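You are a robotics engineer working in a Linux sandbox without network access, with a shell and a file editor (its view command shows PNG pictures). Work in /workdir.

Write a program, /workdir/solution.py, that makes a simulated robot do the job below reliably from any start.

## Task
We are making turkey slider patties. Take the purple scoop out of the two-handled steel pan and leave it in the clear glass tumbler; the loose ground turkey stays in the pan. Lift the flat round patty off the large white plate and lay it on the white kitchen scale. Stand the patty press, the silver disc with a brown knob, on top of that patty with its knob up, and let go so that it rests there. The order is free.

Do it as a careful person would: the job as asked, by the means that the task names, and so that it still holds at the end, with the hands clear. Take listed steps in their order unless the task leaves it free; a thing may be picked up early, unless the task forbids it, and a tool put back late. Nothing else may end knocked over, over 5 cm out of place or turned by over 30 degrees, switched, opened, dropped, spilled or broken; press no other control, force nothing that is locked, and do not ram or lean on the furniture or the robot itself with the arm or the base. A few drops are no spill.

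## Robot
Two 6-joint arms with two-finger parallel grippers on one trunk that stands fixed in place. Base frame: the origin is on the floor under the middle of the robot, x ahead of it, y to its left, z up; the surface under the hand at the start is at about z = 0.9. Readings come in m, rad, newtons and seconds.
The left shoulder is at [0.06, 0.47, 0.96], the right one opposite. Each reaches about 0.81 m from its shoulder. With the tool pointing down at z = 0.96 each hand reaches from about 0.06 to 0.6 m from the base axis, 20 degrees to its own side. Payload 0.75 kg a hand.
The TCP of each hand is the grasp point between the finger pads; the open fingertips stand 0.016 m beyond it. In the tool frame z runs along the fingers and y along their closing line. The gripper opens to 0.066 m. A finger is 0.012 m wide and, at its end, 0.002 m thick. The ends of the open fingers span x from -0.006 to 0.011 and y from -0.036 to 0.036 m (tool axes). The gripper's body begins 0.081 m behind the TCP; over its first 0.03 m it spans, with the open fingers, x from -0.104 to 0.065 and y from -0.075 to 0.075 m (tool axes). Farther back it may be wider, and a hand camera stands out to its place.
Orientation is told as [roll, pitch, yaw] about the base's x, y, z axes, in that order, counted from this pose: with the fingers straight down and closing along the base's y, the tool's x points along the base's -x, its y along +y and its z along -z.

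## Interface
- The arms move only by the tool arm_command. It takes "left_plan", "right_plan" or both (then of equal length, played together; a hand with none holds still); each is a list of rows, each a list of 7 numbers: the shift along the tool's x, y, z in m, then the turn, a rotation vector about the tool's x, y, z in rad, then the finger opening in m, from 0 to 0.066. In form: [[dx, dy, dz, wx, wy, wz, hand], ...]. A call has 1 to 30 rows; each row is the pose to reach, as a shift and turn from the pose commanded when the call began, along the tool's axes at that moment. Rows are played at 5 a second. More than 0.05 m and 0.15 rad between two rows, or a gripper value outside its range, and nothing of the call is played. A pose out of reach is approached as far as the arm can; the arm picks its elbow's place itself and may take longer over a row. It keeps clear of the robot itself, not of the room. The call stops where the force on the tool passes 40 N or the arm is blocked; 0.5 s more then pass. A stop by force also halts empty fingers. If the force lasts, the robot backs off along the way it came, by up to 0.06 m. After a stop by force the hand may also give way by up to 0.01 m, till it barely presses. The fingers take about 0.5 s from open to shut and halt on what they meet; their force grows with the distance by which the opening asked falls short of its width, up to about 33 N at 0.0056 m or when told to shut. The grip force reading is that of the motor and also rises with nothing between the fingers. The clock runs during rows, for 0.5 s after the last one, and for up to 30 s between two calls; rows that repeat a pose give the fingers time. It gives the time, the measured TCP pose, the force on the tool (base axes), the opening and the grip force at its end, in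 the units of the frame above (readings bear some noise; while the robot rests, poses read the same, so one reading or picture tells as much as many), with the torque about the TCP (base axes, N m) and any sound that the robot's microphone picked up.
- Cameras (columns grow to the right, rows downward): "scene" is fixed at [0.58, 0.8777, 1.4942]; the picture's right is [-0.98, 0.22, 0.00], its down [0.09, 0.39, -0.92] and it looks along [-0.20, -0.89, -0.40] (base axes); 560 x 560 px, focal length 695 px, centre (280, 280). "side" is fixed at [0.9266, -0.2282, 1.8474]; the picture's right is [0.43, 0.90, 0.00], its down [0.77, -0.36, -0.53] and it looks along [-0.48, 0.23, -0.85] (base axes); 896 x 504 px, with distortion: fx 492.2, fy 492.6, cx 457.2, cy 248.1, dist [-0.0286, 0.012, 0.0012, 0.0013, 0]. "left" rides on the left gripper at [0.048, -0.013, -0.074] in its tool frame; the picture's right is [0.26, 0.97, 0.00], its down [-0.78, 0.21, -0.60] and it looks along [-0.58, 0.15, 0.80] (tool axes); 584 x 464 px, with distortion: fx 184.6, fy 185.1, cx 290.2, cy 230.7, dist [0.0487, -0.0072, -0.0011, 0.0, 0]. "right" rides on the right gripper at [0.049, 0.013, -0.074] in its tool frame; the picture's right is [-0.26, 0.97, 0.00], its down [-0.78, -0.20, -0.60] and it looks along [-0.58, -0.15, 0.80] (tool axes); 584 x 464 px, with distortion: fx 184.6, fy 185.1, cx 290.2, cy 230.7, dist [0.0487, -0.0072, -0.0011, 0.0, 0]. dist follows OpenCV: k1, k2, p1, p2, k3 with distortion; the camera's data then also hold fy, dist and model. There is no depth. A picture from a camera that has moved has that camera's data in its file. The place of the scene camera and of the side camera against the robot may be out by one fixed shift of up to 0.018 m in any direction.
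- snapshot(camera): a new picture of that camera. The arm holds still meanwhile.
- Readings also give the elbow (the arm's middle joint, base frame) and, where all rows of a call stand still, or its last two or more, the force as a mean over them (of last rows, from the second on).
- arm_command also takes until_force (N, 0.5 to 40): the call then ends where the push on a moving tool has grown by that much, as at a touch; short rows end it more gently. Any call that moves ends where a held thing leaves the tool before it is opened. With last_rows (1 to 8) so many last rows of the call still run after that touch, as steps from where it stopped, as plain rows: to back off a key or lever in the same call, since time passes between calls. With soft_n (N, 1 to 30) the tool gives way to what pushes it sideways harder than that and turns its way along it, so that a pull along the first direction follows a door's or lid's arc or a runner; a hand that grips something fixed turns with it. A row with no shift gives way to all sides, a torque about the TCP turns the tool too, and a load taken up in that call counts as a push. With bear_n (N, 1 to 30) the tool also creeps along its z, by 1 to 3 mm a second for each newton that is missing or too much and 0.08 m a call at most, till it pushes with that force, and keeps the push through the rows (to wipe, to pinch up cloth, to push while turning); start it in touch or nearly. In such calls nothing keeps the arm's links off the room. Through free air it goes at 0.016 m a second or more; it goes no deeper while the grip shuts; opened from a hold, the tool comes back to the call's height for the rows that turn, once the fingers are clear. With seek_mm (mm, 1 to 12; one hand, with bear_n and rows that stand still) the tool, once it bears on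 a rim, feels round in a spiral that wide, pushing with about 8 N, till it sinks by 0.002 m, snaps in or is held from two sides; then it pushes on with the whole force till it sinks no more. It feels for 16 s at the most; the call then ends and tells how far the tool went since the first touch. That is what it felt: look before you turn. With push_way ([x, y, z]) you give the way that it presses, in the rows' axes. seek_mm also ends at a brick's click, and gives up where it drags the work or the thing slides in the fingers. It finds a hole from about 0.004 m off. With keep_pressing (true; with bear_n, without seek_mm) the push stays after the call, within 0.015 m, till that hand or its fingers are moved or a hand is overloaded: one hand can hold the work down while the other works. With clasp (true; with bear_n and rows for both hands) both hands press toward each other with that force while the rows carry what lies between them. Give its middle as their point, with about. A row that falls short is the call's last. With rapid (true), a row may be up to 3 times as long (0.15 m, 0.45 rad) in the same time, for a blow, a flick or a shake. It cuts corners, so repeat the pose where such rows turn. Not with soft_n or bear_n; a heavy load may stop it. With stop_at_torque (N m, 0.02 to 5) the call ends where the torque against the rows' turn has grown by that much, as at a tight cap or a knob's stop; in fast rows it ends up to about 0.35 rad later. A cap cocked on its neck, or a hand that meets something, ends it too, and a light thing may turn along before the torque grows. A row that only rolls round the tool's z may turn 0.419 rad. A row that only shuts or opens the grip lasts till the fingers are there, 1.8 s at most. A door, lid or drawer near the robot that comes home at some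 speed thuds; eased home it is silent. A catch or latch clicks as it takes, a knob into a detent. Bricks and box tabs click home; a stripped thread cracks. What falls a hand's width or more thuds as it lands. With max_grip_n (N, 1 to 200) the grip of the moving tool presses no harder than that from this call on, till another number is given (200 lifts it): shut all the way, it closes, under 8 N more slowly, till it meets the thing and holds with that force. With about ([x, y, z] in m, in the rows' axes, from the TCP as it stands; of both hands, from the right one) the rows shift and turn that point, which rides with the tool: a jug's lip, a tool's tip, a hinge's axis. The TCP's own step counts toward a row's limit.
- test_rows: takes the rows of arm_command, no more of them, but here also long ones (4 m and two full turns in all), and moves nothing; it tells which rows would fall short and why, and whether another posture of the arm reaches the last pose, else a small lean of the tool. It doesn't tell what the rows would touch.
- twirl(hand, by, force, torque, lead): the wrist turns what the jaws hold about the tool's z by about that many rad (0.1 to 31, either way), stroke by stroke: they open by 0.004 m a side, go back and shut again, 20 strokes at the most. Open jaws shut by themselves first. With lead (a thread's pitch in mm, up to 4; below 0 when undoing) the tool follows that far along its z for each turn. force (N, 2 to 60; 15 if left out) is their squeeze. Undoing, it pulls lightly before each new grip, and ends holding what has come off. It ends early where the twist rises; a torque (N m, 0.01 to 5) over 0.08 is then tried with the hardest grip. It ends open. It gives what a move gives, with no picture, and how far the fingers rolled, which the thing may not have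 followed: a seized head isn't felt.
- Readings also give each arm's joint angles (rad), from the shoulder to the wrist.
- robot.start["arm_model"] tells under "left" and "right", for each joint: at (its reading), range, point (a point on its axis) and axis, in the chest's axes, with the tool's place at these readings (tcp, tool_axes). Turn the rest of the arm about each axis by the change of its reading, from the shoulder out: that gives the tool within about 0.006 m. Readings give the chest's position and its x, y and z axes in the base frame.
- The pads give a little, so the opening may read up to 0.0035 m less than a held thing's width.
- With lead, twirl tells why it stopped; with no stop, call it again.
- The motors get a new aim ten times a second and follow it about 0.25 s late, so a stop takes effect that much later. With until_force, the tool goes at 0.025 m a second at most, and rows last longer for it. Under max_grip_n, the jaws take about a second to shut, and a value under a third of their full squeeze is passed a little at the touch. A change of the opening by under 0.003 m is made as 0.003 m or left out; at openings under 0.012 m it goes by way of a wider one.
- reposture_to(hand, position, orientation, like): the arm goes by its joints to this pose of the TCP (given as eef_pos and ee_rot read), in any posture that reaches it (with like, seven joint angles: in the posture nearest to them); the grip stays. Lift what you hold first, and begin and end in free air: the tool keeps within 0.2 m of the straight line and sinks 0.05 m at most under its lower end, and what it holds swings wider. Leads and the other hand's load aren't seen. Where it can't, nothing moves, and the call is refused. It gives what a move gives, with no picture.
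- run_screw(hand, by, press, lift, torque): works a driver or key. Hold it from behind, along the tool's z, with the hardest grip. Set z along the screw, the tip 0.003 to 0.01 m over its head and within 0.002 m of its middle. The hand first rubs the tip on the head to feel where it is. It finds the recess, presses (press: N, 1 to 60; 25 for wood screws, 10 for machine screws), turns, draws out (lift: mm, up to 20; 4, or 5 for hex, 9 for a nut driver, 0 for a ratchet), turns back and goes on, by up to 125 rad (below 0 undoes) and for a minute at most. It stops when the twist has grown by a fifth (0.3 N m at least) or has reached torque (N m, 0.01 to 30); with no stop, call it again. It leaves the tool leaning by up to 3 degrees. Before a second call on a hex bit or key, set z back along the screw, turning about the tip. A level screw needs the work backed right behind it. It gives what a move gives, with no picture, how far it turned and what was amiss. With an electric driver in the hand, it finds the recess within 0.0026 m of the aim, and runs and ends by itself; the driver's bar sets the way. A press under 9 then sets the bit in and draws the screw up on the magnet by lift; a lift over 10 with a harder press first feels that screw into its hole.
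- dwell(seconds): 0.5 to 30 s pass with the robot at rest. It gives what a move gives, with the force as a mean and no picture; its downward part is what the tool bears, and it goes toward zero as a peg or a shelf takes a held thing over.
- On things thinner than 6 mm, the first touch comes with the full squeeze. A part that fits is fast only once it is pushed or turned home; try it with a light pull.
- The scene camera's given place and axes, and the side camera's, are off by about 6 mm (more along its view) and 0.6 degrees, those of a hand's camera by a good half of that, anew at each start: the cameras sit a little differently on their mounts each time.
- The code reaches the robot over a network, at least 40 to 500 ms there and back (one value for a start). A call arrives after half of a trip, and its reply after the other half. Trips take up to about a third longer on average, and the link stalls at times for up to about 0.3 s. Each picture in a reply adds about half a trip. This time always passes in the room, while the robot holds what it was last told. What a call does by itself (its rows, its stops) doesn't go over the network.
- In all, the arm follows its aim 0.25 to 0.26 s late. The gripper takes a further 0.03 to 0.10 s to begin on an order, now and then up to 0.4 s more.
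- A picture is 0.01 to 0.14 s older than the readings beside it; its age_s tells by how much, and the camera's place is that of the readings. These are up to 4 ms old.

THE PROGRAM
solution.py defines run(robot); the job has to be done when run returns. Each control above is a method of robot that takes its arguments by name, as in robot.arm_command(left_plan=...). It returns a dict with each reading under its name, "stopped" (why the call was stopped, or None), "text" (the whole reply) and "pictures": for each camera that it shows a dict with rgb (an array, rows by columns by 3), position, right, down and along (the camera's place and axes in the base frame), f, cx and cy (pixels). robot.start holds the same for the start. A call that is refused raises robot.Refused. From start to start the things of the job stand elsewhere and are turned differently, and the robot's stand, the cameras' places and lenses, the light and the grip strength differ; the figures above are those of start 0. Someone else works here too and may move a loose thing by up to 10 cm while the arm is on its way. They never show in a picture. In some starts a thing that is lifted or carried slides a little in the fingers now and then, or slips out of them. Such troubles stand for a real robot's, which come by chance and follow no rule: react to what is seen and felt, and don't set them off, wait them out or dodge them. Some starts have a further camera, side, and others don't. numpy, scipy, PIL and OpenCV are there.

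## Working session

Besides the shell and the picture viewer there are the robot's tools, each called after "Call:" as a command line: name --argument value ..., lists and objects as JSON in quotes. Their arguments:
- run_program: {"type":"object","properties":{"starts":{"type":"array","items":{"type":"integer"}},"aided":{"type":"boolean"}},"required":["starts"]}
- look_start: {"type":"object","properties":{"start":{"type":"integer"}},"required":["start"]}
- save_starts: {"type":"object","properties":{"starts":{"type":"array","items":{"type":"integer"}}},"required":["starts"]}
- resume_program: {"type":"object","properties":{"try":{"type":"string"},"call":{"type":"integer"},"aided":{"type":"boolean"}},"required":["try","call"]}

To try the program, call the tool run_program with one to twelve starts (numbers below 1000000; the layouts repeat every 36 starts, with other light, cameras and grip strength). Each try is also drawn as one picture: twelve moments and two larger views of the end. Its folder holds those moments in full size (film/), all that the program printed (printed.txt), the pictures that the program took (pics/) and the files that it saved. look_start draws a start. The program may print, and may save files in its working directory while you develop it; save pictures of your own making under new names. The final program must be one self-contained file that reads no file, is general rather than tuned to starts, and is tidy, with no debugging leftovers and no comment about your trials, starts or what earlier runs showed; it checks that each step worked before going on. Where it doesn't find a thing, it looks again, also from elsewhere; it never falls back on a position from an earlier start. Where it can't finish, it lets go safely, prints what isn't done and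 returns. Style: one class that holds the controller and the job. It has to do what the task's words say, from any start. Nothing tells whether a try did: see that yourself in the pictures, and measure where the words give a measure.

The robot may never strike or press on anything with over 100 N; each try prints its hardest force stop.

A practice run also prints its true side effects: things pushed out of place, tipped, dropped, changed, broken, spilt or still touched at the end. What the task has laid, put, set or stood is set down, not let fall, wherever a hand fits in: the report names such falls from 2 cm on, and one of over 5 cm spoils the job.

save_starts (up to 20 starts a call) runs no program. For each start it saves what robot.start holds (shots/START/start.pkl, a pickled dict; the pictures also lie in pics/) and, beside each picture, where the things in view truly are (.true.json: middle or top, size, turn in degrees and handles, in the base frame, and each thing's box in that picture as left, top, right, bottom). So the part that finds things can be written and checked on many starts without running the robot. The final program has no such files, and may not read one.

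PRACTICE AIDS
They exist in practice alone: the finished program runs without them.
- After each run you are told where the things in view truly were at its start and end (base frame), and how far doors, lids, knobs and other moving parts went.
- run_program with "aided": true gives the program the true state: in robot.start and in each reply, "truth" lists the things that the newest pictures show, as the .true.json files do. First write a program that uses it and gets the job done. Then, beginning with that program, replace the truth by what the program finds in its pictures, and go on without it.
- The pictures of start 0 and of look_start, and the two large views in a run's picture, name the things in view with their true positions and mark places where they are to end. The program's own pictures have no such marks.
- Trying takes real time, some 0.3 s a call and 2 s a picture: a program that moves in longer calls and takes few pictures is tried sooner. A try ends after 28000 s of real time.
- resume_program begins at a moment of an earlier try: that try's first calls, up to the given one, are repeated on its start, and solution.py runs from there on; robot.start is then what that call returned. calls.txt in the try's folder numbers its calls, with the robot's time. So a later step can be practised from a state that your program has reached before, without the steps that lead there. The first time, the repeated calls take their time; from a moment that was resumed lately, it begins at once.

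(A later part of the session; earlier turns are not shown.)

```bash
cd /workdir; cat src/a_geometry.py src/c_arms.py
```

```text
"""Turkey sliders: patty onto the scale, press onto the patty, scoop into the tumbler."""
from itertools import cycle, islice, product
from types import SimpleNamespace

import cv2
import numpy as np
from scipy.ndimage import map_coordinates
from scipy.optimize import least_squares
from scipy.signal import fftconvolve
from scipy.spatial.distance import cdist
from scipy.spatial.transform import Rotation

UP = np.array([0.0, 0.0, 1.0])

# The arms (m, rad).
HANDS = ("left", "right")
SIGN = {"left": -1.0, "right": 1.0}
OTHER = {"left": "right", "right": "left"}
SHOULDER = {"left": np.array([0.06, 0.47, 0.96]), "right": np.array([0.06, -0.47, 0.96])}
UPPER_ARM, ELBOW_BEND, FOREARM, HAND_LENGTH = 0.30594, 0.1974, 0.3, 0.1997
JOINT_LOW = np.array([-2.9, -1.7, 0.48, -2.9, 0.25, -2.95])
JOINT_HIGH = np.array([2.9, 1.15, 2.95, 2.9, 2.1, 2.95])
TOOL_DOWN = np.diag([-1.0, 1.0, -1.0])
TOOL_ON_WRIST = np.array([[0.0, 0.0, 1.0], [0.0, 1.0, 0.0], [-1.0, 0.0, 0.0]])
OPEN = 0.066
FINGERTIP = 0.016
# Corners of one finger in tool axes, with y counted outward from its pad.
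FINGER = np.array([[0.010, 0, 0.016], [-0.002, 0, 0.016], [0.010, 0.003, 0.016], [-0.002, 0.003, 0.016],
                   [0.024, 0.005, -0.05], [0.024, 0.034, -0.05], [-0.02, 0.005, -0.062],
                   [-0.02, 0.034, -0.062], [0.019, 0.006, -0.085], [-0.02, 0.006, -0.085],
                   [0.019, 0.034, -0.085]])
# Spheres (x, y, z, radius) around one finger and around the rest of a hand; the last one is the wrist.
FINGER_BALLS = np.array([[0.004, 0.002, 0.011, 0.006], [0.004, 0.004, 0.0, 0.008], [0.004, 0.008, -0.015, 0.011],
                         [0.003, 0.012, -0.032, 0.016], [0.002, 0.018, -0.055, 0.022]])
HAND_BALLS = np.array([[0, 0.052, -0.1, 0.03], [0, -0.052, -0.1, 0.03], [0, 0, -0.11, 0.035], [0.048, 0, -0.095, 0.028],
                       [-0.04, 0, -0.12, 0.025], [-0.08, 0, -0.11, 0.033], [0, 0, -0.155, 0.04], [0, 0, -0.2, 0.042]])
PAD = np.array([0.003, 0.0, 0.003])

# How far each joint rests from its aim after moving up and after moving down, and how much that may vary.
TRAIL = np.array([[-0.0035, 0.003, 0.0, -0.004, -0.005, -0.004], [0.0035, 0.038, 0.016, 0.004, 0.005, 0.004]])
TRAIL_SLACK = np.array([0.006, 0.04, 0.03, 0.012, 0.02, 0.008])

# The calibration: its parts, each with a first guess and that guess's spread.
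FIXED = ("scene", "side")
ARM_ERRORS = [0.02, 0.012, 0.012, 0.05, 0.035, 0.035] + [0.003] * 3 + [0.005] * 3
CAMERA_ERRORS = [0.014] * 3 + [0.012] * 3
PARTS = {"left": (0.0, ARM_ERRORS), "right": (0.0, ARM_ERRORS), "scene": (0.0, CAMERA_ERRORS),
         "side": (0.0, CAMERA_ERRORS), "table": (0.9, [0.004]), "bloom": (0.0, [0.3]),
         "plate": (0.0, [0.06, 0.06, 0.001]), "scale": (0.0, [0.06, 0.06, 0.3]),
         "play": (0.0, [0.002, 0.002, 0.002, 0.004, 0.004, 0.004])}
FIRST_STATE = np.concatenate([np.full(len(spread), guess) for guess, spread in PARTS.values()])
FIRST_SPREAD = np.concatenate([spread for _, spread in PARTS.values()])
SLOTS = {name: slice(end - len(PARTS[name][1]), end)
         for name, end in zip(PARTS, np.cumsum([len(spread) for _, spread in PARTS.values()]))}
EDGE_NOISE = 0.7

# The things (m); heights count from the table.
PLATE_RADIUS, PLATE_RIM, PLATE_WELL = 0.127, 0.0215, 0.006
SCALE_HALF, SCALE_CORNER, SCALE_TOP = (0.085, 0.11), 0.016, 0.018
PATTY_HEIGHT, PATTY_MIDDLE, PATTY_SQUEEZE = 0.018, 0.01, 0.64
WEIGHING_PAN = np.array([0.0, 0.018, SCALE_TOP])
KNOB_MIDDLE = 0.057
TUMBLER_BORE, TUMBLER_FLOOR, TUMBLER_RIM = (0.032, 0.0375), 0.013, 0.092
PAN_RADIUS, PAN_RIM = 0.155, 0.122
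SCOOP_LENGTH, SCOOP_OPENING = 0.164, 0.056
GRIP_WIDTHS = {"press": (0.028, 0.045), "scoop": (0.003, 0.032)}
# Level circles that show as edges (radius, height, weight), and the score from which a thing counts as seen.
RINGS = {"tumbler": [(0.039, 0.092, 0.65), (0.0345, 0.005, 0.35)], "press": [(0.0495, 0.004, 0.65), (0.019, 0.066, 0.35)],
         "pan": [(PAN_RADIUS, PAN_RIM - 0.003, 1.0)]}
SEEN = {"tumbler": 0.23, "press": 0.45, "pan": 0.25}
# Upright cylinders to keep out of: radius and top.
CYLINDERS = {"tumbler": [(0.041, TUMBLER_RIM)], "press": [(0.05, 0.008), (0.02, 0.075)], "patty": [(0.04, 0.025)],
             "pan": [(PAN_RADIUS + 0.002, PAN_RIM)], "handles": [(0.21, PAN_RIM)], "plate": [(PLATE_RADIUS, PLATE_RIM)],
             "scale": [(0.125, SCALE_TOP + 0.003)]}
# Sides to look from: swing about the vertical, tilt and spin of the hand.
SURVEY = [(0, 0.3, 0), (0.9, 0.55, 0.6), (-0.9, 0.55, -0.6), (0, 0.1, 1.5), (0, 0.75, 0), (0, 0.3, -1.5), (0, 0.5, 2.7)]
SIDES = [(0.7, 0.6, 0), (-0.7, 0.6, 0), (0, 0.2, 0)]
TRIES = 6


def turn(vector):
    """Rotation matrix of a rotation vector."""
    return cv2.Rodrigues(np.asarray(vector, float))[0]


def turn_vector(matrix):
    return Rotation.from_matrix(matrix).as_rotvec()


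def unit(vector):
    vector = np.asarray(vector, float)
    return vector / np.maximum(np.linalg.norm(vector, axis=-1, keepdims=True), 1e-12)


def frame(position=(0, 0, 0), axes=None):
    pose = np.eye(4)
    pose[:3, 3] = position
    if axes is not None:
        pose[:3, :3] = axes
    return pose


def twist(six):
    """Pose of a shift followed by a rotation vector."""
    return frame(six[:3], turn(six[3:]))


def inverse(pose):
    return frame(-pose[:3, :3].T @ pose[:3, 3], pose[:3, :3].T)


def apply(pose, points):
    return np.asarray(points, float) @ pose[:3, :3].T + pose[:3, 3]


def shifted(pose, shift):
    return frame(pose[:3, 3] + shift, pose[:3, :3])


def moved(pose, balls):
    return np.c_[apply(pose, balls[:, :3]), balls[:, 3]]


def apart(first, second):
    """Least gap between two sets of spheres."""
    return (cdist(first[:, :3], second[:, :3]) - first[:, 3:] - second[:, 3]).min()


def between(first, second, part):
    swing = turn_vector(first[:3, :3].T @ second[:3, :3])
    return frame(first[:3, 3] + part * (second[:3, 3] - first[:3, 3]), first[:3, :3] @ turn(part * swing))


def distance(first, second):
    """Shift and angle between two poses."""
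    return (np.linalg.norm(second[:3, 3] - first[:3, 3]),
            np.linalg.norm(turn_vector(first[:3, :3].T @ second[:3, :3])))


def flat(angle):
    return np.stack([np.cos(angle), np.sin(angle), np.zeros_like(angle, float)], -1)


def bearing(hand, point):
    return np.arctan2(point[1] - SHOULDER[hand][1], point[0] - SHOULDER[hand][0])


def tool_axes(heading, tilt=0.0, spin=0.0):
    """Fingers down, leaned by tilt toward heading, then spun about their own line."""
    return turn([0, 0, heading]) @ turn([0, -tilt, 0]) @ TOOL_DOWN @ turn([0, 0, spin])


def forward(hand, q):
    """Tool pose at six joint angles."""
    sign = SIGN[hand]
    axes = turn([0, 0, sign * q[0]])
    point = SHOULDER[hand] + UPPER_ARM * (axes @ [np.sin(q[1] + ELBOW_BEND), 0, np.cos(q[1] + ELBOW_BEND)])
    axes = axes @ turn([0, q[1] + q[2] - np.pi / 2, 0])
    point = point + FOREARM * axes[:, 0]
    axes = axes @ turn([sign * q[3], 0, 0]) @ turn([0, q[4], 0]) @ turn([sign * q[5], 0, 0])
    return frame(point + HAND_LENGTH * axes[:, 0], axes @ TOOL_ON_WRIST)


def backward(hand, poses):
    """Joint angles for tool poses, elbow up and wrist bent forward; out of reach, the arm is left straight."""
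    x, y, z = np.moveaxis(poses[..., :3, 3] - HAND_LENGTH * poses[..., :3, 2] - SHOULDER[hand], -1, 0)
    heading, out = np.arctan2(y, x), np.hypot(x, y)
    elbow = np.arccos(np.clip((out ** 2 + z ** 2 - UPPER_ARM ** 2 - FOREARM ** 2) / (2 * UPPER_ARM * FOREARM), -1, 1))
    upper = np.arctan2(out, z) - np.arctan2(FOREARM * np.sin(elbow), UPPER_ARM + FOREARM * np.cos(elbow))
    along, above = np.sin(upper + elbow)[..., None], np.cos(upper + elbow)[..., None]
    forearm = np.stack([along * flat(heading) + above * UP, flat(heading + np.pi / 2), along * UP - above * flat(heading)], -2)
    rest, sign = forearm @ poses[..., :3, :3] @ TOOL_ON_WRIST.T, SIGN[hand]
    return np.stack([sign * heading, upper - ELBOW_BEND, elbow + ELBOW_BEND,
                     sign * np.arctan2(rest[..., 1, 0], -rest[..., 2, 0]), np.arccos(np.clip(rest[..., 0, 0], -1, 1)),
                     sign * np.arctan2(rest[..., 0, 1], rest[..., 0, 2])], -1)


def hand_balls(gap):
    finger = FINGER_BALLS + [0, gap / 2, 0, 0]
    return np.r_[finger, finger * [1, -1, 1, 1], HAND_BALLS]


def arm_balls(hand, q, gap):
    """Spheres around the fingers, the hand and the forearm."""
    balls = moved(forward(hand, q), hand_balls(gap))
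    rise = q[1] + ELBOW_BEND
    elbow = SHOULDER[hand] + UPPER_ARM * (np.sin(rise) * flat(SIGN[hand] * q[0]) + np.cos(rise) * UP)
    return np.r_[balls, np.linspace(balls[-1], np.r_[elbow, 0.05], 7)[1:]]


def scoop_balls():
    """The scoop and its bowl as spheres: z runs from the handle's end to the bowl, which opens toward x."""
    handle = [[-0.001, side * min(0.0085 - 0.02 * along, 0.6 * along), along, 0.0047]
              for along in np.linspace(0.0047, 0.112, 25) for side in (-1, 0, 1)]
    bowl = [[0.0055 - 1.15 * size, *(np.sqrt(1 - size / 0.0125) * flat(angle)[:2] * (0.025, 0.028) + (0, SCOOP_LENGTH - 0.027)), size]
            for size, count in ((0.003, 28), (0.007, 14), (0.0115, 6)) for angle in np.arange(count) * 2 * np.pi / count]
    return np.array(handle + bowl), np.array(bowl)


SCOOP, BOWL = scoop_balls()
HANDLE_END = np.array([[-0.001, 0.0, along] for along in (0.001, 0.004, 0.008, 0.014)])
LOADS = {"scoop": SCOOP, "patty": np.array([[*(0.025 * flat(angle)), 0.01] for angle in np.arange(8) * np.pi / 4]),
         "press": np.array([[*(0.045 * flat(angle) + 0.005 * UP), 0.005] for angle in np.arange(24) * np.pi / 12])}


def scoop_grasps(depths, inset):
    """Tool poses in the scoop's axes: so far down the handle, on its edges or faces, leaning along it."""
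    grasps = [frame([0, 0, depth], turn([0, 0, roll]) @ turn([0, lean, 0])) @ frame(-PAD - [0, 0, inset])
              for depth, roll, lean in product(depths, np.arange(4) * np.pi / 2, np.arange(-2, 2.01, 0.125))]
    return np.array([grasp for grasp in grasps if apart(moved(grasp, HAND_BALLS), SCOOP) > 0.005])


def scoop_entries():
    """Ways into the tumbler: the scoop's pose over the rim and on the floor, and how near it then is to the glass."""
    entries, plays = [], []
    for lean, roll in product((0.2, 0.35, 0.48, 0.6), np.arange(8) * np.pi / 4):
        balls = moved(frame(axes=tool_axes(0, lean, roll)), SCOOP)
        middle = balls[-len(BOWL):, :3].mean(0)
        lift = TUMBLER_FLOOR - (balls[:, 2] - balls[:, 3]).min()
        inside = balls[balls[:, 2] + lift < TUMBLER_RIM + 0.003] - [*middle[:2], -lift, 0]
        bore = np.interp(inside[:, 2], (TUMBLER_FLOOR, TUMBLER_RIM), TUMBLER_BORE) - inside[:, 3]
        play, ahead = max(((bore - np.hypot(inside[:, 0] + ahead, inside[:, 1])).min(), ahead) for ahead in np.arange(0, 0.012, 0.001))
        low = frame([ahead - middle[0], -middle[1], lift], tool_axes(0, lean, roll))
        bowl = apply(low, BOWL[:, :3].mean(0))
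        for heading, flatter in product(np.arange(24) * np.pi / 12, (0.0, 0.35)):
            high = frame((TUMBLER_RIM + 0.045) * UP, turn([0, -flatter, 0])) @ shifted(low, -bowl)
            entries.append(frame(axes=turn([0, 0, heading])) @ np.array([high, low]))
            plays.append(play - 0.003 * flatter)
    return np.array(entries), np.array(plays)


ENTRIES, ENTRY_PLAY = scoop_entries()


def pixels(view, local):
    """Pixels of points given in a camera's axes; NaN behind the camera."""
    depth = np.where(local[..., 2] > 0.002, local[..., 2], np.nan)
    x, y = local[..., 0] / depth, local[..., 1] / depth
    k1, k2, p1, p2, k3 = view.dist
    r = np.minimum(x * x + y * y, 4.5)
    gain = 1 + r * (k1 + r * (k2 + r * k3))
    return np.stack([view.K[0, 0] * (x * gain + 2 * p1 * x * y + p2 * (r + 2 * x * x)) + view.K[0, 2],
                     view.K[1, 1] * (y * gain + p1 * (r + 2 * y * y) + 2 * p2 * x * y) + view.K[1, 2]], -1)


def project(view, points, eye=None):
    eye = view.eye if eye is None else eye
    return pixels(view, (np.asarray(points, float) - eye[:3, 3]) @ eye[:3, :3])


def rays(view, uv):
    """Unit lines of sight through pixels, in base axes."""
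    uv = np.asarray(uv, float)
    plain = cv2.undistortPointsIter(uv.reshape(-1, 1, 2), view.K, view.dist, None, None,
                                    (cv2.TERM_CRITERIA_COUNT, 20, 0)).reshape(uv.shape)
    return unit(np.concatenate([plain, np.ones(uv.shape[:-1] + (1,))], -1)) @ view.eye[:3, :3].T


def on_level(view, uv, height):
    """Where the lines of sight through pixels meet a level plane."""
    lines = rays(view, uv)
    return view.eye[:3, 3] + lines * ((height - view.eye[2, 3]) / np.minimum(lines[..., 2:], -1e-3))


def sample(image, uv):
    """Image values at pixels; NaN outside the picture."""
    uv = np.nan_to_num(uv, nan=-9.0)
    return map_coordinates(image, [uv[..., 1], uv[..., 0]], order=1, cval=np.nan)


def circle(radius, height, count):
    """Points of a level circle and their outward normals."""
    normals = flat(np.linspace(0, 2 * np.pi, count, endpoint=False))
    return radius * normals + height * UP, normals


def rounded_rectangle(half, corner, height, count):
    along = np.linspace(-1, 1, count)
    points, normals = [], []
    for side in (-1, 1):
        points += [np.c_[np.full(count, side * half[0]), along * (half[1] - corner), np.full(count, height)],
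                   np.c_[along * (half[0] - corner), np.full(count, side * half[1]), np.full(count, height)]]
        normals += [np.tile([side, 0.0, 0.0], (count, 1)), np.tile([0.0, side, 0.0], (count, 1))]
    return np.concatenate(points), np.concatenate(normals)


OUTLINES = {"plate": circle(PLATE_RADIUS, PLATE_RIM, 72),
            "scale": rounded_rectangle(SCALE_HALF, SCALE_CORNER, SCALE_TOP - 0.0015, 18)}


def picture_normals(to_pixels, points, normals):
    """Pixels of a level outline and its unit outward normals in the picture."""
    uv = to_pixels(points)
    along = unit(to_pixels(points + 1e-4 * np.cross(UP, normals)) - uv)
    across = np.stack([along[..., 1], -along[..., 0]], -1)
    outward = to_pixels(points + 1e-4 * normals) - uv
    return uv, across * np.sign((across * outward).sum(-1, keepdims=True))


def bright_edges(image, uv, normals, reach):
    """Along each normal, the sharpest step from bright to dark within reach: its pixel and whether it is one."""
    steps = np.arange(-np.max(reach) - 3, np.max(reach) + 3.01, 0.5)
    values = sample(image, uv[:, None] + steps[None, :, None] * normals[:, None])
    inside, outside, steps = values[:, :-12], values[:, 12:], steps[6:-6]
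    valid = (np.abs(steps) <= np.reshape(reach, (-1, 1))) & (outside < 0.6 * inside) & (inside > 0.12)
    slope = np.where(valid, np.nan_to_num(values[:, 5:-7] - values[:, 7:-5]), 0)
    best = slope.argmax(1)
    weight = np.maximum(slope - 0.5 * slope.max(1, keepdims=True), 0) * (np.abs(steps - steps[best][:, None]) <= 2)
    offset = (weight * steps).sum(1) / np.maximum(weight.sum(1), 1e-9)
    return uv + offset[:, None] * normals, slope.max(1) > 0.02


class Job:
    """The controller of both arms, what it knows of the table, and the job."""

    def __init__(self, robot):
        self.robot = robot
        self.reading, self.joints = {}, {}
        self.note(robot.start)
        self.aim = dict(self.joints)
        self.opening = {hand: OPEN for hand in HANDS}
        self.trail = {hand: TRAIL.copy() for hand in HANDS}
        self.mount = {hand: inverse(self.reading[hand]) @ new_view(hand, robot.start["pictures"][hand]).given
                      for hand in HANDS}
        self.fixed = [name for name in FIXED if name in robot.start["pictures"]]
        self.state, self.spread = FIRST_STATE.copy(), np.diag(FIRST_SPREAD ** 2)
        self.landmarks, self.things, self.held = set(), {}, {}
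        self.unknown = 0.13

    # Moving.

    def note(self, reply):
        self.reply = reply
        for hand in HANDS:
            axes = Rotation.from_euler("xyz", reply[hand + "_ee_rot"]).as_matrix() @ TOOL_DOWN
            self.reading[hand] = frame(reply[hand + "_eef_pos"], axes)
            read = np.array(reply[hand + "_joint angles"])[[0, 1, 3, 4, 5, 6]]
            finer = backward(hand, self.reading[hand])
            self.joints[hand] = finer if np.abs(finer - read).max() < 0.01 else read

    def offsets(self, hand):
        return self.state[SLOTS[hand]][:6]

    def posture(self, hand):
        return self.joints[hand] + self.offsets(hand)

    def pose(self, hand):
        return forward(hand, self.posture(hand))

    def gap(self, hand):
        return self.reply[hand + "_finger_gap"]

    def within_range(self, hand, q):
        return ((JOINT_LOW < q - self.offsets(hand)) & (q - self.offsets(hand) < JOINT_HIGH)).all()

    def solve(self, hand, pose):
        q = backward(hand, pose)
        return q if self.within_range(hand, q) else None

    def reset_aim(self, hand):
        """Make the robot's commanded pose known again by setting it outright."""
        q = np.clip(self.joints[hand] - self.trail[hand].mean(0), JOINT_LOW, JOINT_HIGH)
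        pose = forward(hand, q)
        self.note(self.robot.reposture_to(
            hand=hand, position=pose[:3, 3].tolist(), like=np.insert(q, 2, 0.0).tolist(),
            orientation=Rotation.from_matrix(pose[:3, :3] @ TOOL_DOWN).as_euler("xyz").tolist()))
        self.aim[hand] = q

    def play(self, hand, aims, **options):
        """Send joint aims as rows, thirty to a call."""
        steps = []
        for before, aim in zip([self.aim[hand], *aims], aims):
            shift, angle = distance(forward(hand, before), forward(hand, aim))
            count = int(max(shift / 0.045, angle / 0.14)) + 1
            steps += [before + (aim - before) * (i + 1) / count for i in range(count)]
        for first in range(0, len(steps), 30):
            origin = inverse(forward(hand, self.aim[hand]))
            moves = [origin @ forward(hand, aim) for aim in steps[first:first + 30]]
            rows = [[*move[:3, 3].tolist(), *turn_vector(move[:3, :3]).tolist(), self.opening[hand]] for move in moves]
            self.note(self.robot.arm_command(**{hand + "_plan": rows}, **options))
            self.aim[hand] = steps[first:first + 30][-1]
            stopped = self.reply["stopped"]
            if stopped:
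                if hand in self.held:
                    self.opening[hand] = min(self.opening[hand], max(self.gap(hand), 0.0))
                self.reset_aim(hand)
                raise RuntimeError(f"the {hand} arm stopped: {stopped}")

    def follow(self, hand, postures, free=True):
        """Go through postures, leading each joint by as much as it trails; a free move updates that lead."""
        at, aim, aims = self.joints[hand], self.aim[hand], []
        way = np.zeros(6)
        for q in postures:
            wanted = q - self.offsets(hand)
            moving = np.abs(wanted - at) > 0.0008
            way = np.where(moving, np.sign(wanted - at), way)
            aim = np.where(moving, wanted - np.where(way > 0, *self.trail[hand]), aim)
            at = np.where(moving, wanted, at)
            aims.append(aim)
        self.play(hand, aims + [aim])
        if free:
            seen = np.clip(self.joints[hand] - aim, TRAIL - TRAIL_SLACK, TRAIL + TRAIL_SLACK)
            self.trail[hand] += 0.7 * np.array([way > 0, way < 0]) * (seen - self.trail[hand])

    def line(self, hand, start, goal, step=0.02):
        """Postures along a straight line of the tool; None if a part of it is out of reach."""
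        shift, angle = distance(start, goal)
        count = int(max(shift / step, angle / (5 * step))) + 1
        postures = [self.solve(hand, between(start, goal, (i + 1) / count)) for i in range(count)]
        return None if any(q is None for q in postures) else postures

    def glide(self, hand, goal, step=0.02, free=True):
        postures = self.line(hand, self.pose(hand), goal, step)
        if postures is None:
            raise RuntimeError(f"a straight move is out of the {hand} arm's reach")
        self.follow(hand, postures, free)

    def approach(self, hand, goal, tolerance=0.003):
        """Go straight to a goal. The joints stick on small moves, so a miss is mended by backing off and coming again."""
        start = self.pose(hand)
        near = between(goal, start, min(0.02 / distance(start, goal)[0], 0.8))
        for _ in range(3):
            self.glide(hand, near, 0.008)
            self.glide(hand, goal, 0.005)
            if distance(self.pose(hand), goal)[0] < tolerance:
                return

    def swing(self, hand, first, second, step=0.03):
        """Postures along a straight line of the joints."""
        shift = distance(forward(hand, first), forward(hand, second))[0]
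        count = int(max(shift / step, np.abs(second - first).max() / (3.5 * step))) + 1
        return [first + (second - first) * (i + 1) / count for i in range(count)]

    def grip(self, hand, opening, force=200):
        self.opening[hand] = opening
        self.play(hand, [self.aim[hand]] * 3, max_grip_n=force)
```

```bash
cd /workdir; cat src/b_vision.py
```

```text
def new_view(name, picture):
    """A picture with its lens, its given place and how white each pixel is."""
    left, _, right = np.linalg.svd(np.array([picture["right"], picture["down"], picture["along"]]).T)
    given = frame(picture["position"], left @ right)
    rgb = cv2.GaussianBlur(np.asarray(picture["rgb"], np.float32) / 255, (0, 0), 0.7)
    lens = np.array([[picture["f"], 0, picture["cx"]], [0, picture.get("fy", picture["f"]), picture["cy"]], [0, 0, 1]])
    return SimpleNamespace(name=name, rgb=rgb, K=lens, dist=np.array(picture.get("dist", np.zeros(5)), float),
                           given=given, eye=given, white=rgb[..., 1:].mean(2) ** 1.6,
                           shade=np.log(rgb.mean(2) + 0.04), hidden=np.zeros(rgb.shape[:2], bool))


def cover(view, points, grow=0):
    """Mask of the convex hull of points."""
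    mask = np.zeros(view.hidden.shape, np.uint8)
    uv = project(view, points)
    uv = uv[np.isfinite(uv[:, 0])]
    if len(uv) > 2:
        hull = cv2.convexHull(np.clip(uv, -3000, 3000).round().astype(np.int32))
        cv2.fillConvexPoly(mask, hull, 1)
        if grow:
            cv2.polylines(mask, [hull], True, 1, 2 * grow)
    return mask > 0


def level_grid(middle, half, cell, height):
    xs, ys = (m + cell * np.arange(-round(h / cell), round(h / cell) + 1) for m, h in zip(middle[:2], half))
    return np.stack(np.broadcast_arrays(xs[:, None], ys[None, :], height), -1)


def spot_white(view, name, table, avoid=None):
    """Best match of the plate or the scale in a picture: its score and its x, y and turn (the display toward -y)."""
    cell = 0.005
    grid = level_grid((0.45, -0.15), (0.4, 0.75), cell, table + 0.02)
    white = np.nan_to_num(np.clip(sample(np.where(view.hidden, np.nan, view.white), project(view, grid)) / 0.45, 0, 1) - 0.5)
    patch = level_grid((0, 0), (0.175, 0.175), cell, 0.0)
    best = (-1.0, None)
    for angle in [0.0] if name == "plate" else np.arange(-np.pi / 2, np.pi / 2, np.pi / 24):
        if name == "plate":
            out = np.linalg.norm(patch, axis=-1) - PLATE_RADIUS
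        else:
            out = (np.abs((patch @ turn([0, 0, angle]))[..., :2]) - SCALE_HALF).max(-1)
        inner, outer = (out < -0.004) & (out > -0.06), (out > 0.006) & (out < 0.03)
        score = cv2.filter2D(white, -1, inner / inner.sum() - outer / outer.sum(), borderType=cv2.BORDER_CONSTANT)
        if avoid is not None:
            score[np.linalg.norm(grid[..., :2] - avoid, axis=-1) < 0.17] = -1
        at = np.unravel_index(score.argmax(), score.shape)
        if score[at] > best[0]:
            best = (score[at], np.r_[grid[at][:2], angle])
    if name == "scale" and best[1] is not None:
        ends = [frame([*best[1][:2], table], turn([0, 0, best[1][2] + flip])) for flip in (0, np.pi)]
        strip = level_grid((0, -0.085), (0.065, 0.012), 0.002, SCALE_TOP)
        marks = [np.std(sample(view.white, project(view, apply(end, strip)))) for end in ends]
        best[1][2] += np.pi * (marks[1] > marks[0])
    return best


def trace_white(view, points, normals, reach):
    """Follow a white outline in a picture: which points were found, where, across what, and their share."""
    shift = np.zeros(6)
    for width in np.maximum(reach * np.array([1, 0.6, 0.3, 0.15, 0.1]), 2.5):
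        uv, across = picture_normals(lambda p: project(view, p, view.eye @ twist(shift)), points, normals)
        seen = np.flatnonzero(np.isfinite(sample(view.white, uv)))
        if len(seen) < 20:
            return None
        edges, found = bright_edges(view.white, uv[seen], across[seen], width)
        index, edges, across = seen[found], edges[found], across[seen][found]

        def misses(six):
            off = np.nan_to_num(((project(view, points[index], view.eye @ twist(six)) - edges) * across).sum(1))
            return np.r_[off, six[:3] / (0.0005 * reach), six[3:] / (0.001 * reach)]

        fit = least_squares(misses, shift, loss="cauchy", f_scale=max(width / 6, 0.5), x_scale=0.01, max_nfev=12)
        shift = fit.x
    good = np.abs(fit.fun[:-6]) < 1.0
    return SimpleNamespace(index=index[good], edges=edges[good], across=across[good], share=good.sum() / len(seen))


def patty_outline(view, guess, reach=0.07):
    """Outline of the meat-coloured patch nearest to a point, on that point's level; None if there is none."""
    cell = 0.0007
    grid = level_grid(guess, (reach, reach), cell, guess[2])
    meat = sample(np.where(view.hidden, np.nan, view.rgb[..., 0] - view.rgb[..., 2]), project(view, grid))
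    if np.isfinite(meat).mean() < 0.2:
        return None
    around = np.nanpercentile(meat, 30)
    peak = np.percentile(np.nan_to_num(cv2.blur(np.nan_to_num(meat), (int(0.03 / cell),) * 2)), 99.9)
    if peak - around < 0.12:
        return None
    disc = cv2.getStructuringElement(cv2.MORPH_ELLIPSE, (int(0.006 / cell) | 1,) * 2)
    mask = cv2.morphologyEx((np.nan_to_num(meat) > (peak + around) / 2).astype(np.uint8), cv2.MORPH_OPEN, disc)
    outlines = [grid[c[:, 0, 1], c[:, 0, 0]] for c in cv2.findContours(mask, cv2.RETR_EXTERNAL, cv2.CHAIN_APPROX_NONE)[0]
                if 0.0018 < cv2.contourArea(c) * cell ** 2 < 0.006]
    whole = [outline for outline in outlines if np.abs(outline - guess).max() < reach - 2 * cell]
    return min(whole, key=lambda outline: np.linalg.norm(outline.mean(0) - guess), default=None)


def centroid(outline):
    moments = cv2.moments(1000 * outline[:, :2].astype(np.float32))
    return np.r_[np.array([moments["m10"], moments["m01"]]) / moments["m00"] / 1000, outline[0, 2]]


def ring_score(view, name, base, middle, half, cell):
    """For each place of a level grid, how well a picture's edges follow the circles of a thing standing there."""
    total = 0.0
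    for radius, height, weight in RINGS[name]:
        margin = int(radius / cell) + 5
        grid = level_grid(middle, cell * (np.round(np.divide(half, cell)) + margin), cell, base + height)
        along_x, along_y = np.gradient(sample(view.shade, project(view, grid)))
        seen, slope = np.isfinite(along_x + along_y), np.nan_to_num(along_x + 1j * along_y)
        energy = cv2.GaussianBlur(np.abs(slope) ** 2, (0, 0), 1.0)
        field = slope ** 2 / (energy + 1e-9 + (2 * np.median(energy[seen]) if seen.sum() > 200 else np.inf))
        steps = cell * np.arange(-margin, margin + 1)
        offset = steps[:, None] + 1j * steps
        ring = np.exp(-0.5 * ((np.abs(offset) - radius) / cell) ** 2)
        kernel = ring / ring.sum() * np.exp(-2j * np.angle(offset))
        total = total + weight * fftconvolve(field, kernel, "valid").real
    return total, grid[margin:-margin, margin:-margin] * [1, 1, 0] + base * UP


def spot_rings(views, name, base, middle, half):
    """Where a round thing stands, by the three pictures that show it best: the score and the pose."""
    cells = (0.004, 0.002) if name == "pan" else (0.002, 0.001)
    for cell, reach in zip(cells, (half, (0.012, 0.012))):
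        scores, grids = zip(*[ring_score(view, name, base, middle, reach, cell) for view in views])
        score = np.sort(scores, 0)[-3:].mean(0)
        middle = grids[0][np.unravel_index(score.argmax(), score.shape)]
    return score.max(), frame(middle)


def purple_mask(view):
    red, green, blue = np.moveaxis(view.rgb, 2, 0)
    purple = np.minimum(blue - green, 3 * (red - green) + 0.03) / (blue + green + 0.12)
    count, labels = cv2.connectedComponents((purple > 0.03).astype(np.uint8))
    strong = np.bincount(labels[purple > 0.1], minlength=count)
    return (strong >= max(12, 0.15 * strong.max()))[labels]


def scoop_sights(views, holder=None):
    """Lines of sight along the scoop's outline, in base axes or in those of the hand that holds it; None without any."""
    origins, lines, blur, maps = [], [], [], []
    for view in views:
        mask, into = purple_mask(view), inverse(view.tools[holder]) if holder else np.eye(4)
        if mask.any():
            uv = np.concatenate(cv2.findContours(mask.astype(np.uint8), cv2.RETR_EXTERNAL, cv2.CHAIN_APPROX_NONE)[0])[:, 0]
            uv = uv[::len(uv) // 60 + 1]
            origins.append(np.tile(apply(into, view.eye[:3, 3]), (len(uv), 1)))
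            lines.append(rays(view, uv) @ into[:3, :3].T)
            blur += [1 / view.K[0, 0]] * len(uv)
            maps.append((view, cv2.distanceTransform((~mask & ~view.hidden).astype(np.uint8), cv2.DIST_L2, 5)))
    return SimpleNamespace(origins=np.concatenate(origins), lines=np.concatenate(lines), blur=np.array(blur),
                           count=len(maps), maps=[] if holder else maps) if maps else None


def scoop_misses(sights, pose, slack):
    """How far each line of sight passes from the scoop, and how far the handle's free end lies from anything purple.

    A line that cuts the scoop counts little, since other things may hide parts of it."""
    origins, lines = apply(inverse(pose), sights.origins), sights.lines @ pose[:3, :3]
    along = lines @ SCOOP[:, :3].T - (lines * origins).sum(1, keepdims=True)
    gap = (np.sqrt(np.abs(cdist(origins, SCOOP[:, :3], "sqeuclidean") - along ** 2)) - SCOOP[:, 3]).min(1)
    misses = [gap / np.hypot(slack, sights.blur * np.linalg.norm(origins - SCOOP[:, :3].mean(0), axis=1))]
    for view, to_purple in sights.maps:
        pixel = np.linalg.norm(view.eye[:3, 3] - pose[:3, 3]) / view.K[0, 0]
        misses.append(np.nan_to_num(sample(to_purple, project(view, apply(pose, HANDLE_END)))) * pixel / np.hypot(slack, pixel))
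    miss = np.concatenate(misses)
    return np.where(miss > 0, 3 * np.sqrt(np.log1p((miss / 3) ** 2)), 0.5 * np.tanh(miss / 0.5))


def fit_scoop(sights, guesses, shift, angle, rolls=(0.0, np.pi)):
    """The scoop's pose near one of some guesses, or turned over if that fits clearly better; None if none fits."""
    spread = np.r_[np.ones(3) * shift, np.ones(3) * angle] / 2
    fits = []
    for guess, roll in product(guesses, rolls):
        guess, six = guess @ twist([0, 0, 0, 0, 0, roll]), np.zeros(6)
        for slack in (0.008, 0.003, 0.001):
            fit = least_squares(lambda s: np.r_[scoop_misses(sights, guess @ twist(s), slack), s / spread], six,
                                x_scale=np.repeat([0.01, 0.1], 3), max_nfev=15, ftol=1e-3)
            six = fit.x
        if np.mean(fit.fun[:-6] < 1.5) > 0.85:
            fits.append((fit.cost * (1.1 if roll else 1.0), guess @ twist(six)))
    return min(fits, key=lambda fit: fit[0], default=(0, None))[1]


def spot_scoop(sights, table):
    """A scoop at rest, its bowl low and most likely facing up, from several pictures; None if none fits."""
    across = np.eye(3) - sights.lines[:, :, None] * sights.lines[:, None]
    weight = np.ones(len(across))
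    for _ in range(8):
        middle = np.linalg.solve(np.einsum("n,nij->ij", weight, across), np.einsum("n,nij,nj->i", weight, across, sights.origins))
        weight = 1 / (0.03 ** 2 + (np.einsum("nij,nj->ni", across, middle - sights.origins) ** 2).sum(1))
    guesses = []
    for heading, tilt, along in product(np.arange(16) * np.pi / 8, np.arange(0.3, 1.6, 0.3), np.arange(0.02, 0.13, 0.025)):
        guess = frame(middle, tool_axes(heading, tilt, np.pi)) @ frame([0, 0, -along])
        if -0.01 < apply(guess, BOWL[:, :3].mean(0))[2] - table < 0.075:
            guesses.append(guess)
    guesses.sort(key=lambda guess: (scoop_misses(sights, guess, 0.008) ** 2).sum())
    return fit_scoop(sights, guesses[:4], 0.05, (1.0, 1.0, 0.1))
```

```bash
cd /workdir; cat src/d_calibration.py src/e_planning.py src/f_finding.py
```

```text
    # Looking. Every picture that shows the plate or the scale refines where the arms and cameras truly are.

    @property
    def table(self):
        return self.state[SLOTS["table"]][0]

    def landmark(self, name, state=None):
        state = self.state if state is None else state
        x, y, angle = state[SLOTS[name]]
        return frame([x, y, state[SLOTS["table"]][0]], turn([0, 0, angle]))

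    def camera(self, view, state):
        errors = state[SLOTS[view.name]]
        if view.name in FIXED:
            return view.given @ twist(errors)
        return forward(view.name, view.q + errors[:6] + state[SLOTS["play"]]) @ view.on_tool @ twist(errors[6:])

    def forget(self, name, guess):
        slot = SLOTS[name]
        self.spread[slot, :] = self.spread[:, slot] = 0
        self.state[slot], self.spread[slot, slot] = guess, np.diag(FIRST_SPREAD[slot] ** 2)

    def look(self, name):
        view = new_view(name, self.robot.snapshot(camera=name)["pictures"][name])
        return self.take_in(view)

    def take_in(self, view):
        self.forget("play", 0.0)
        if view.name in HANDS:
            view.q = self.joints[view.name]
            view.on_tool = inverse(forward(view.name, view.q)) @ view.given
        view.eye = self.camera(view, self.state)
        if view.name in HANDS:
            tool = view.eye @ inverse(self.mount[view.name] @ twist(self.state[SLOTS[view.name]][6:]))
            for side in (-1, 1):
                view.hidden |= cover(view, apply(tool, (FINGER + [0, self.gap(view.name) / 2, 0]) * [1, side, 1]), 8)
        view.white[view.hidden] = view.shade[view.hidden] = np.nan
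        view.tools = {hand: self.pose(hand) for hand in HANDS}
        view.found = [name for name in sorted(OUTLINES, key=self.doubt) if self.register(view, name)]
        return view

    def doubt(self, name):
        return np.sqrt(np.trace(self.spread[SLOTS[name], SLOTS[name]][:2, :2]))

    def slopes(self, function, state):
        value = function(state)
        return value, np.stack([function(state + step) - value for step in 1e-6 * np.eye(len(state))], -1) * 1e6

    def register(self, view, name):
        """Refine the calibration by one landmark's outline; take the landmark up anew if it has moved."""
        points, normals = OUTLINES[name]
        for fresh in (False, True) if name in self.landmarks else (True,):
            kept = self.state.copy(), self.spread.copy()
            if fresh:
                other = [self.landmark(n)[:2, 3] for n in OUTLINES if n != name and n in self.landmarks]
                score, guess = spot_white(view, name, self.table, *other)
                if score < 0.62 or name in self.landmarks and np.linalg.norm(guess[:2] - self.landmark(name)[:2, 3]) < 0.015:
                    return False
                self.forget(name, guess)
            pose = self.landmark(name)
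            middle, slope = self.slopes(lambda s: project(view, self.landmark(name, s)[:3, 3], self.camera(view, s)), self.state)
            if not np.isfinite(middle).all():
                return False
            reach = np.clip(3 * np.sqrt(np.trace(slope @ self.spread @ slope.T)), 5, 16 if fresh else 30)
            trace = trace_white(view, apply(pose, points), normals @ pose[:3, :3].T, reach)
            if trace is None and not fresh:
                return False
            if trace is not None and trace.share > (0.65 if fresh else 0.5) and self.update(view, name, trace):
                self.landmarks.add(name)
                return True
            self.state, self.spread = kept
        return False

    def update(self, view, name, trace):
        """One step of an iterated Kalman filter; refused if the outline is too far from where it was expected."""
        points = OUTLINES[name][0][trace.index]

        def misses(state):
            uv = project(view, apply(self.landmark(name, state), points), self.camera(view, state))
            return ((uv - trace.edges) * trace.across).sum(1) + state[SLOTS["bloom"]][0]

        state = self.state
        for _ in range(3):
            miss, slope = self.slopes(misses, state)
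            weight = np.linalg.inv(slope @ self.spread @ slope.T + np.eye(len(miss)) * EDGE_NOISE ** 2)
            surprise = slope @ (state - self.state) - miss
            gain = self.spread @ slope.T @ weight
            state = self.state + gain @ surprise
        if not surprise @ weight @ surprise < 30 + 0.3 * len(miss):
            return False
        self.state, self.spread = state, self.spread - gain @ slope @ self.spread
        self.spread = (self.spread + self.spread.T) / 2
        view.eye = self.camera(view, state)
        return True

    # Planning. Arms and what they carry are spheres, the things on the table upright cylinders.

    def body(self, hand, q=None, gap=None, skip=()):
        q = self.posture(hand) if q is None else q
        balls = arm_balls(hand, q, self.gap(hand) if gap is None else gap)
        if hand in self.held and self.held[hand].name not in skip:
            return np.r_[balls, moved(forward(hand, q) @ self.held[hand].pose, LOADS[self.held[hand].name])]
        return balls

    def room(self, hand, postures, gap=None, skip=()):
        """Least clearance of an arm and its load in some postures."""
        balls = np.concatenate([self.body(hand, q, gap, skip) for q in postures])
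        trunk = [[0, 0, height, 0.04] for height in np.arange(0.9, 1.6, 0.05)]
        gaps = [(balls[:, 2] - balls[:, 3]).min() - self.table - self.unknown, apart(balls, np.array(trunk))]
        if "arm" not in skip:
            gaps.append(apart(balls, self.body(OTHER[hand], skip=skip)))
        for name, pose in {**self.things, **{name: self.landmark(name) for name in self.landmarks}}.items():
            if name in skip:
                continue
            if name == "scoop":
                gaps.append(apart(balls, moved(pose, SCOOP)))
            for radius, top in CYLINDERS.get(name, ()):
                out, over = np.linalg.norm(balls[:, :2] - pose[:2, 3], axis=1) - radius, balls[:, 2] - pose[2, 3] - top
                away = np.where(np.minimum(out, over) > 0, np.hypot(out, over), np.maximum(out, over))
                gaps.append((away - balls[:, 3]).min())
        return min(gaps)

    def ease(self, hand, postures):
        """How comfortable runs of postures are: 1 at best, less near the joints' limits, minus infinity beyond them."""
        read = postures - self.offsets(hand)
        spare = np.minimum(read - JOINT_LOW, JOINT_HIGH - read).min((-1, -2))
        smooth = (np.abs(np.diff(read, axis=-2)) < 1.2).all((-1, -2))
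        return np.where(smooth & (spare > 0.03), np.minimum(spare / 0.25, 1) - 0.1 * np.abs(read[..., 3]).max(-1), -np.inf)

    def choose(self, hand, paths, merit=0.0, gap=None, skip=(), least=0.003):
        """The best of many short paths of the tool by comfort, merit and clearance: its score and its index."""
        postures = backward(hand, np.asarray(paths))
        scores = self.ease(hand, postures) + merit
        best = (-np.inf, None)
        for index in np.argsort(-scores)[:300]:
            if scores[index] + 1 <= best[0]:
                break
            room = self.room(hand, postures[index], gap, skip)
            if room > least and scores[index] + min(room / 0.02, 1) > best[0]:
                best = (scores[index] + min(room / 0.02, 1), index)
        return best

    def route(self, hand, goal, margin, level=False, skip=()):
        """Postures to a goal that keep clear of everything, or None; on a level route the tool goes in straight lines."""
        start = self.posture(hand)
        first, last = forward(hand, start), forward(hand, goal)
        margin = min(margin, self.room(hand, [start, goal], skip=skip) - 0.002)
        if level:
            middle, side = between(first, last, 0.5), unit(np.cross(UP, last[:3, 3] - first[:3, 3]))
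            detours = [[shifted(first, rise * UP)] for rise in (0.01, 0.02, 0.03)]
            detours += [[shifted(middle, out * side * np.sign(side[0]) + 0.015 * UP)] for out in (0.03, -0.03, 0.06, 0.1)]
            detours += [[shifted(first, rise * UP), shifted(last, rise * UP)] for rise in (0.03, 0.06, 0.09, 0.12)]
            detours = [backward(hand, np.array(poses)) for poses in detours]
        else:
            detours = [[q - [0, rise, 0, 0, 0, 0] for q in (start, goal)] for rise in (0.1, 0.2, 0.35, 0.5)]
            offsets = np.random.default_rng(0).normal([0, -0.3, 0, 0, 0, 0], [0.3, 0.3, 0.4, 0.5, 0.4, 0.8], (60, 6))
            detours += [[(start + goal) / 2 + offset] for offset in offsets * np.linspace(0.3, 1.3, 60)[:, None]]
        for stops in [[]] + detours:
            if not all(self.within_range(hand, q) for q in stops):
                continue
            legs = [self.line(hand, forward(hand, a), forward(hand, b)) if level else self.swing(hand, a, b)
                    for a, b in zip([start, *stops], [*stops, goal])]
            if None not in legs and self.room(hand, sum(legs, []), skip=skip) > margin:
                return sum(legs, [])
        return None

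    def rise(self, hand, margin=0.03, skip=()):
        """Raise the arm at the shoulder until it and its load are clear."""
        postures = [self.posture(hand)]
        while len(postures) < 16 and self.room(hand, postures[-1:], skip=skip + ("arm",)) < margin:
            postures.append(postures[-1] - [0, 0.02, 0, 0, 0, 0])
        if len(postures) > 1:
            self.follow(hand, postures[1:])

    def travel(self, hand, pose, margin=0.03, level=False, skip=()):
        goal = self.solve(hand, pose)
        postures = None if goal is None else self.route(hand, goal, margin, level, skip)
        if postures is None:
            raise RuntimeError(f"the {hand} arm has no clear way")
        self.follow(hand, postures)

    def park(self, hand):
        self.travel(hand, frame([0.27, -0.55 * SIGN[hand], 1.2], tool_axes(-0.3 * SIGN[hand], 0.2)))

    def look_at(self, hand, target, away, swing=0.0, tilt=0.3, spin=0.0):
        """A picture of a point from about the given side, or from the nearest free place; None if there is none."""
        changes = sorted(product((0, 0.15, -0.15, 0.3, 0.45, 0.6, 0.8), (0, 0.3, -0.3, 0.6, -0.6), (0, 0.04, 0.08, 0.14, 0.22)),
                         key=lambda change: np.abs(change) @ (1, 1, 5))
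        for lean, aside, farther in changes:
            axes = tool_axes(bearing(hand, target) + swing + aside, tilt + lean, spin)
            q = self.solve(hand, frame(target - axes @ ((away + farther) * unit([-0.1, 0, 1]) + self.mount[hand][:3, 3]), axes))
            postures = q is not None and self.room(hand, [q]) > 0.04 and self.route(hand, q, 0.03)
            if postures:
                self.follow(hand, postures)
                return self.look(hand)
        return None

    # Finding things.

    def nearer(self, point):
        return min((hand for hand in HANDS if hand not in self.held), key=lambda hand: np.linalg.norm(point - SHOULDER[hand]))

    def inspect(self, hand, target, away, sides=SIDES):
        views = [self.look_at(hand, target, away, *side) for side in sides]
        return [view for view in views if view is not None]

    def find_landmarks(self):
        for hand, ahead, aside, tilt in [("right", 0.27, 0.3, 0.3), ("right", 0.33, 0.5, 0.5), ("right", 0.36, 0.15, 0.5),
                                         ("left", 0.33, 0.2, 0.4), ("left", 0.3, 0.45, 0.4)]:
            self.park(OTHER[hand])
            self.travel(hand, frame([ahead, -SIGN[hand] * aside, 1.24], tool_axes(0.1 * SIGN[hand], tilt)))
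            self.look(hand)
            if len(self.landmarks) == len(OUTLINES):
                return
        raise RuntimeError("the plate and the scale are not to be seen")

    def survey(self, sides):
        """Pictures of the whole work place from each free hand and from the fixed cameras."""
        views = []
        for hand in [hand for hand in ("right", "left") if hand not in self.held]:
            if OTHER[hand] not in self.held:
                self.park(OTHER[hand])
            views += self.inspect(hand, self.landmark("scale")[:3, 3] + [0.03, -0.13 * SIGN[hand], 0], 0.34, sides)
            self.park(hand)
        views += [self.look(name) for name in self.fixed]
        self.forget("play", 0.0)
        for view in views:
            view.eye = self.camera(view, self.state)
        return views

    def ground(self, point):
        """Height of what lies under a point: the scale, the plate or the table."""
        if (np.abs(apply(inverse(self.landmark("scale")), point)[:2]) < SCALE_HALF).all():
            return self.table + SCALE_TOP
        out = np.linalg.norm(point[:2] - self.landmark("plate")[:2, 3])
        return self.table + np.interp(out, (0.6 * PLATE_RADIUS, PLATE_RADIUS), (PLATE_WELL, PLATE_RIM), right=0.0)

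    def spot_patty(self, view, near, half):
        """The patty's outline in one picture, searched window by window outward from a place."""
        for middle in sorted(level_grid(near, (half, half), 0.04, 0.0).reshape(-1, 3), key=lambda at: np.linalg.norm(at - near)):
            if "pan" in self.things and np.linalg.norm((middle - self.things["pan"][:3, 3])[:2]) < PAN_RADIUS + 0.03:
                continue
            outline = patty_outline(view, middle + (self.ground(middle) + PATTY_MIDDLE) * UP)
            if outline is not None:
                middle = centroid(outline) * [1, 1, 0]
                return patty_outline(view, middle + (self.ground(middle) + PATTY_MIDDLE) * UP)
        return None

    def spot(self, name, views, near, half):
        """Pose of a thing that these pictures show within reach of a place; None if they do not."""
        if not views:
            return None
        if name == "scoop":
            sights = scoop_sights(views)
            return spot_scoop(sights, self.table) if sights and sights.count > 1 else None
        if name == "patty":
            overhead = sorted(views, key=lambda view: np.linalg.norm((view.eye[:3, 3] - near)[:2]))[:3]
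            outlines = (self.spot_patty(view, near, min(half, 0.24)) for view in overhead)
            return next((frame(centroid(outline) - PATTY_MIDDLE * UP) for outline in outlines if outline is not None), None)
        bases = (0.0, 0.012, 0.024, 0.036) if name == "press" else (0.0,)
        score, pose = max((spot_rings(views, name, self.table + base, near, (min(half, 0.32), half)) for base in bases),
                          key=lambda found: found[0])
        if name == "press" and len(views) > 1:
            score, pose = max((spot_rings(views, name, pose[2, 3] + more, pose[:3, 3], (0.012, 0.012))
                               for more in np.arange(-0.008, 0.009, 0.002)), key=lambda found: found[0])
        return pose if score > SEEN[name] else None

    def find(self, name):
        """Look for a thing closely where it was last, else all over the table and then closely."""
        for sides in (None, SURVEY[:3], SURVEY[3:]):
            views = self.survey(sides) if sides else []
            near = self.things.get(name, self.landmark("plate" if name == "patty" else "scale"))
            guess = self.spot(name, views, near[:3, 3], 0.6) if sides else self.things.get(name)
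            if guess is None:
                continue
            target = guess[:3, 3] + (0.0 if name in ("scoop", "patty") else 0.04) * UP
            hand = self.nearer(target)
            if OTHER[hand] not in self.held:
                self.park(OTHER[hand])
            views = self.inspect(hand, target, 0.22, SIDES[2:] if name == "patty" else SIDES)
            if name in ("scoop", "tumbler"):
                views += [self.look(camera) for camera in self.fixed]
            pose = self.spot(name, views, guess[:3, 3], 0.12)
            if pose is not None:
                self.things[name] = pose
                return pose
        raise RuntimeError(f"the {name} is not to be seen")

    def begin(self):
        """Calibrate both arms and take stock of the table."""
        for hand in HANDS:
            self.reset_aim(hand)
        self.find_landmarks()
        views = self.survey(SURVEY)
        for name in ("pan", "scoop", "tumbler", "press", "patty"):
            near = self.landmark("plate" if name == "patty" else "scale")[:3, 3] + [0.2 * (name == "pan"), 0, 0]
            pose = self.spot(name, views, near, 0.6)
            if pose is not None:
                self.things[name] = pose
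            elif name != "pan":
                self.find(name)
        if "pan" not in self.things:
            scoop = self.things["scoop"]
            self.things["pan"] = frame((scoop[:3, 3] + 0.17 * unit(scoop[:3, 2] * [1, 1, 0])) * [1, 1, 0] + self.table * UP)
        self.things["handles"], self.unknown = self.things["pan"], 0.0
        return True
```

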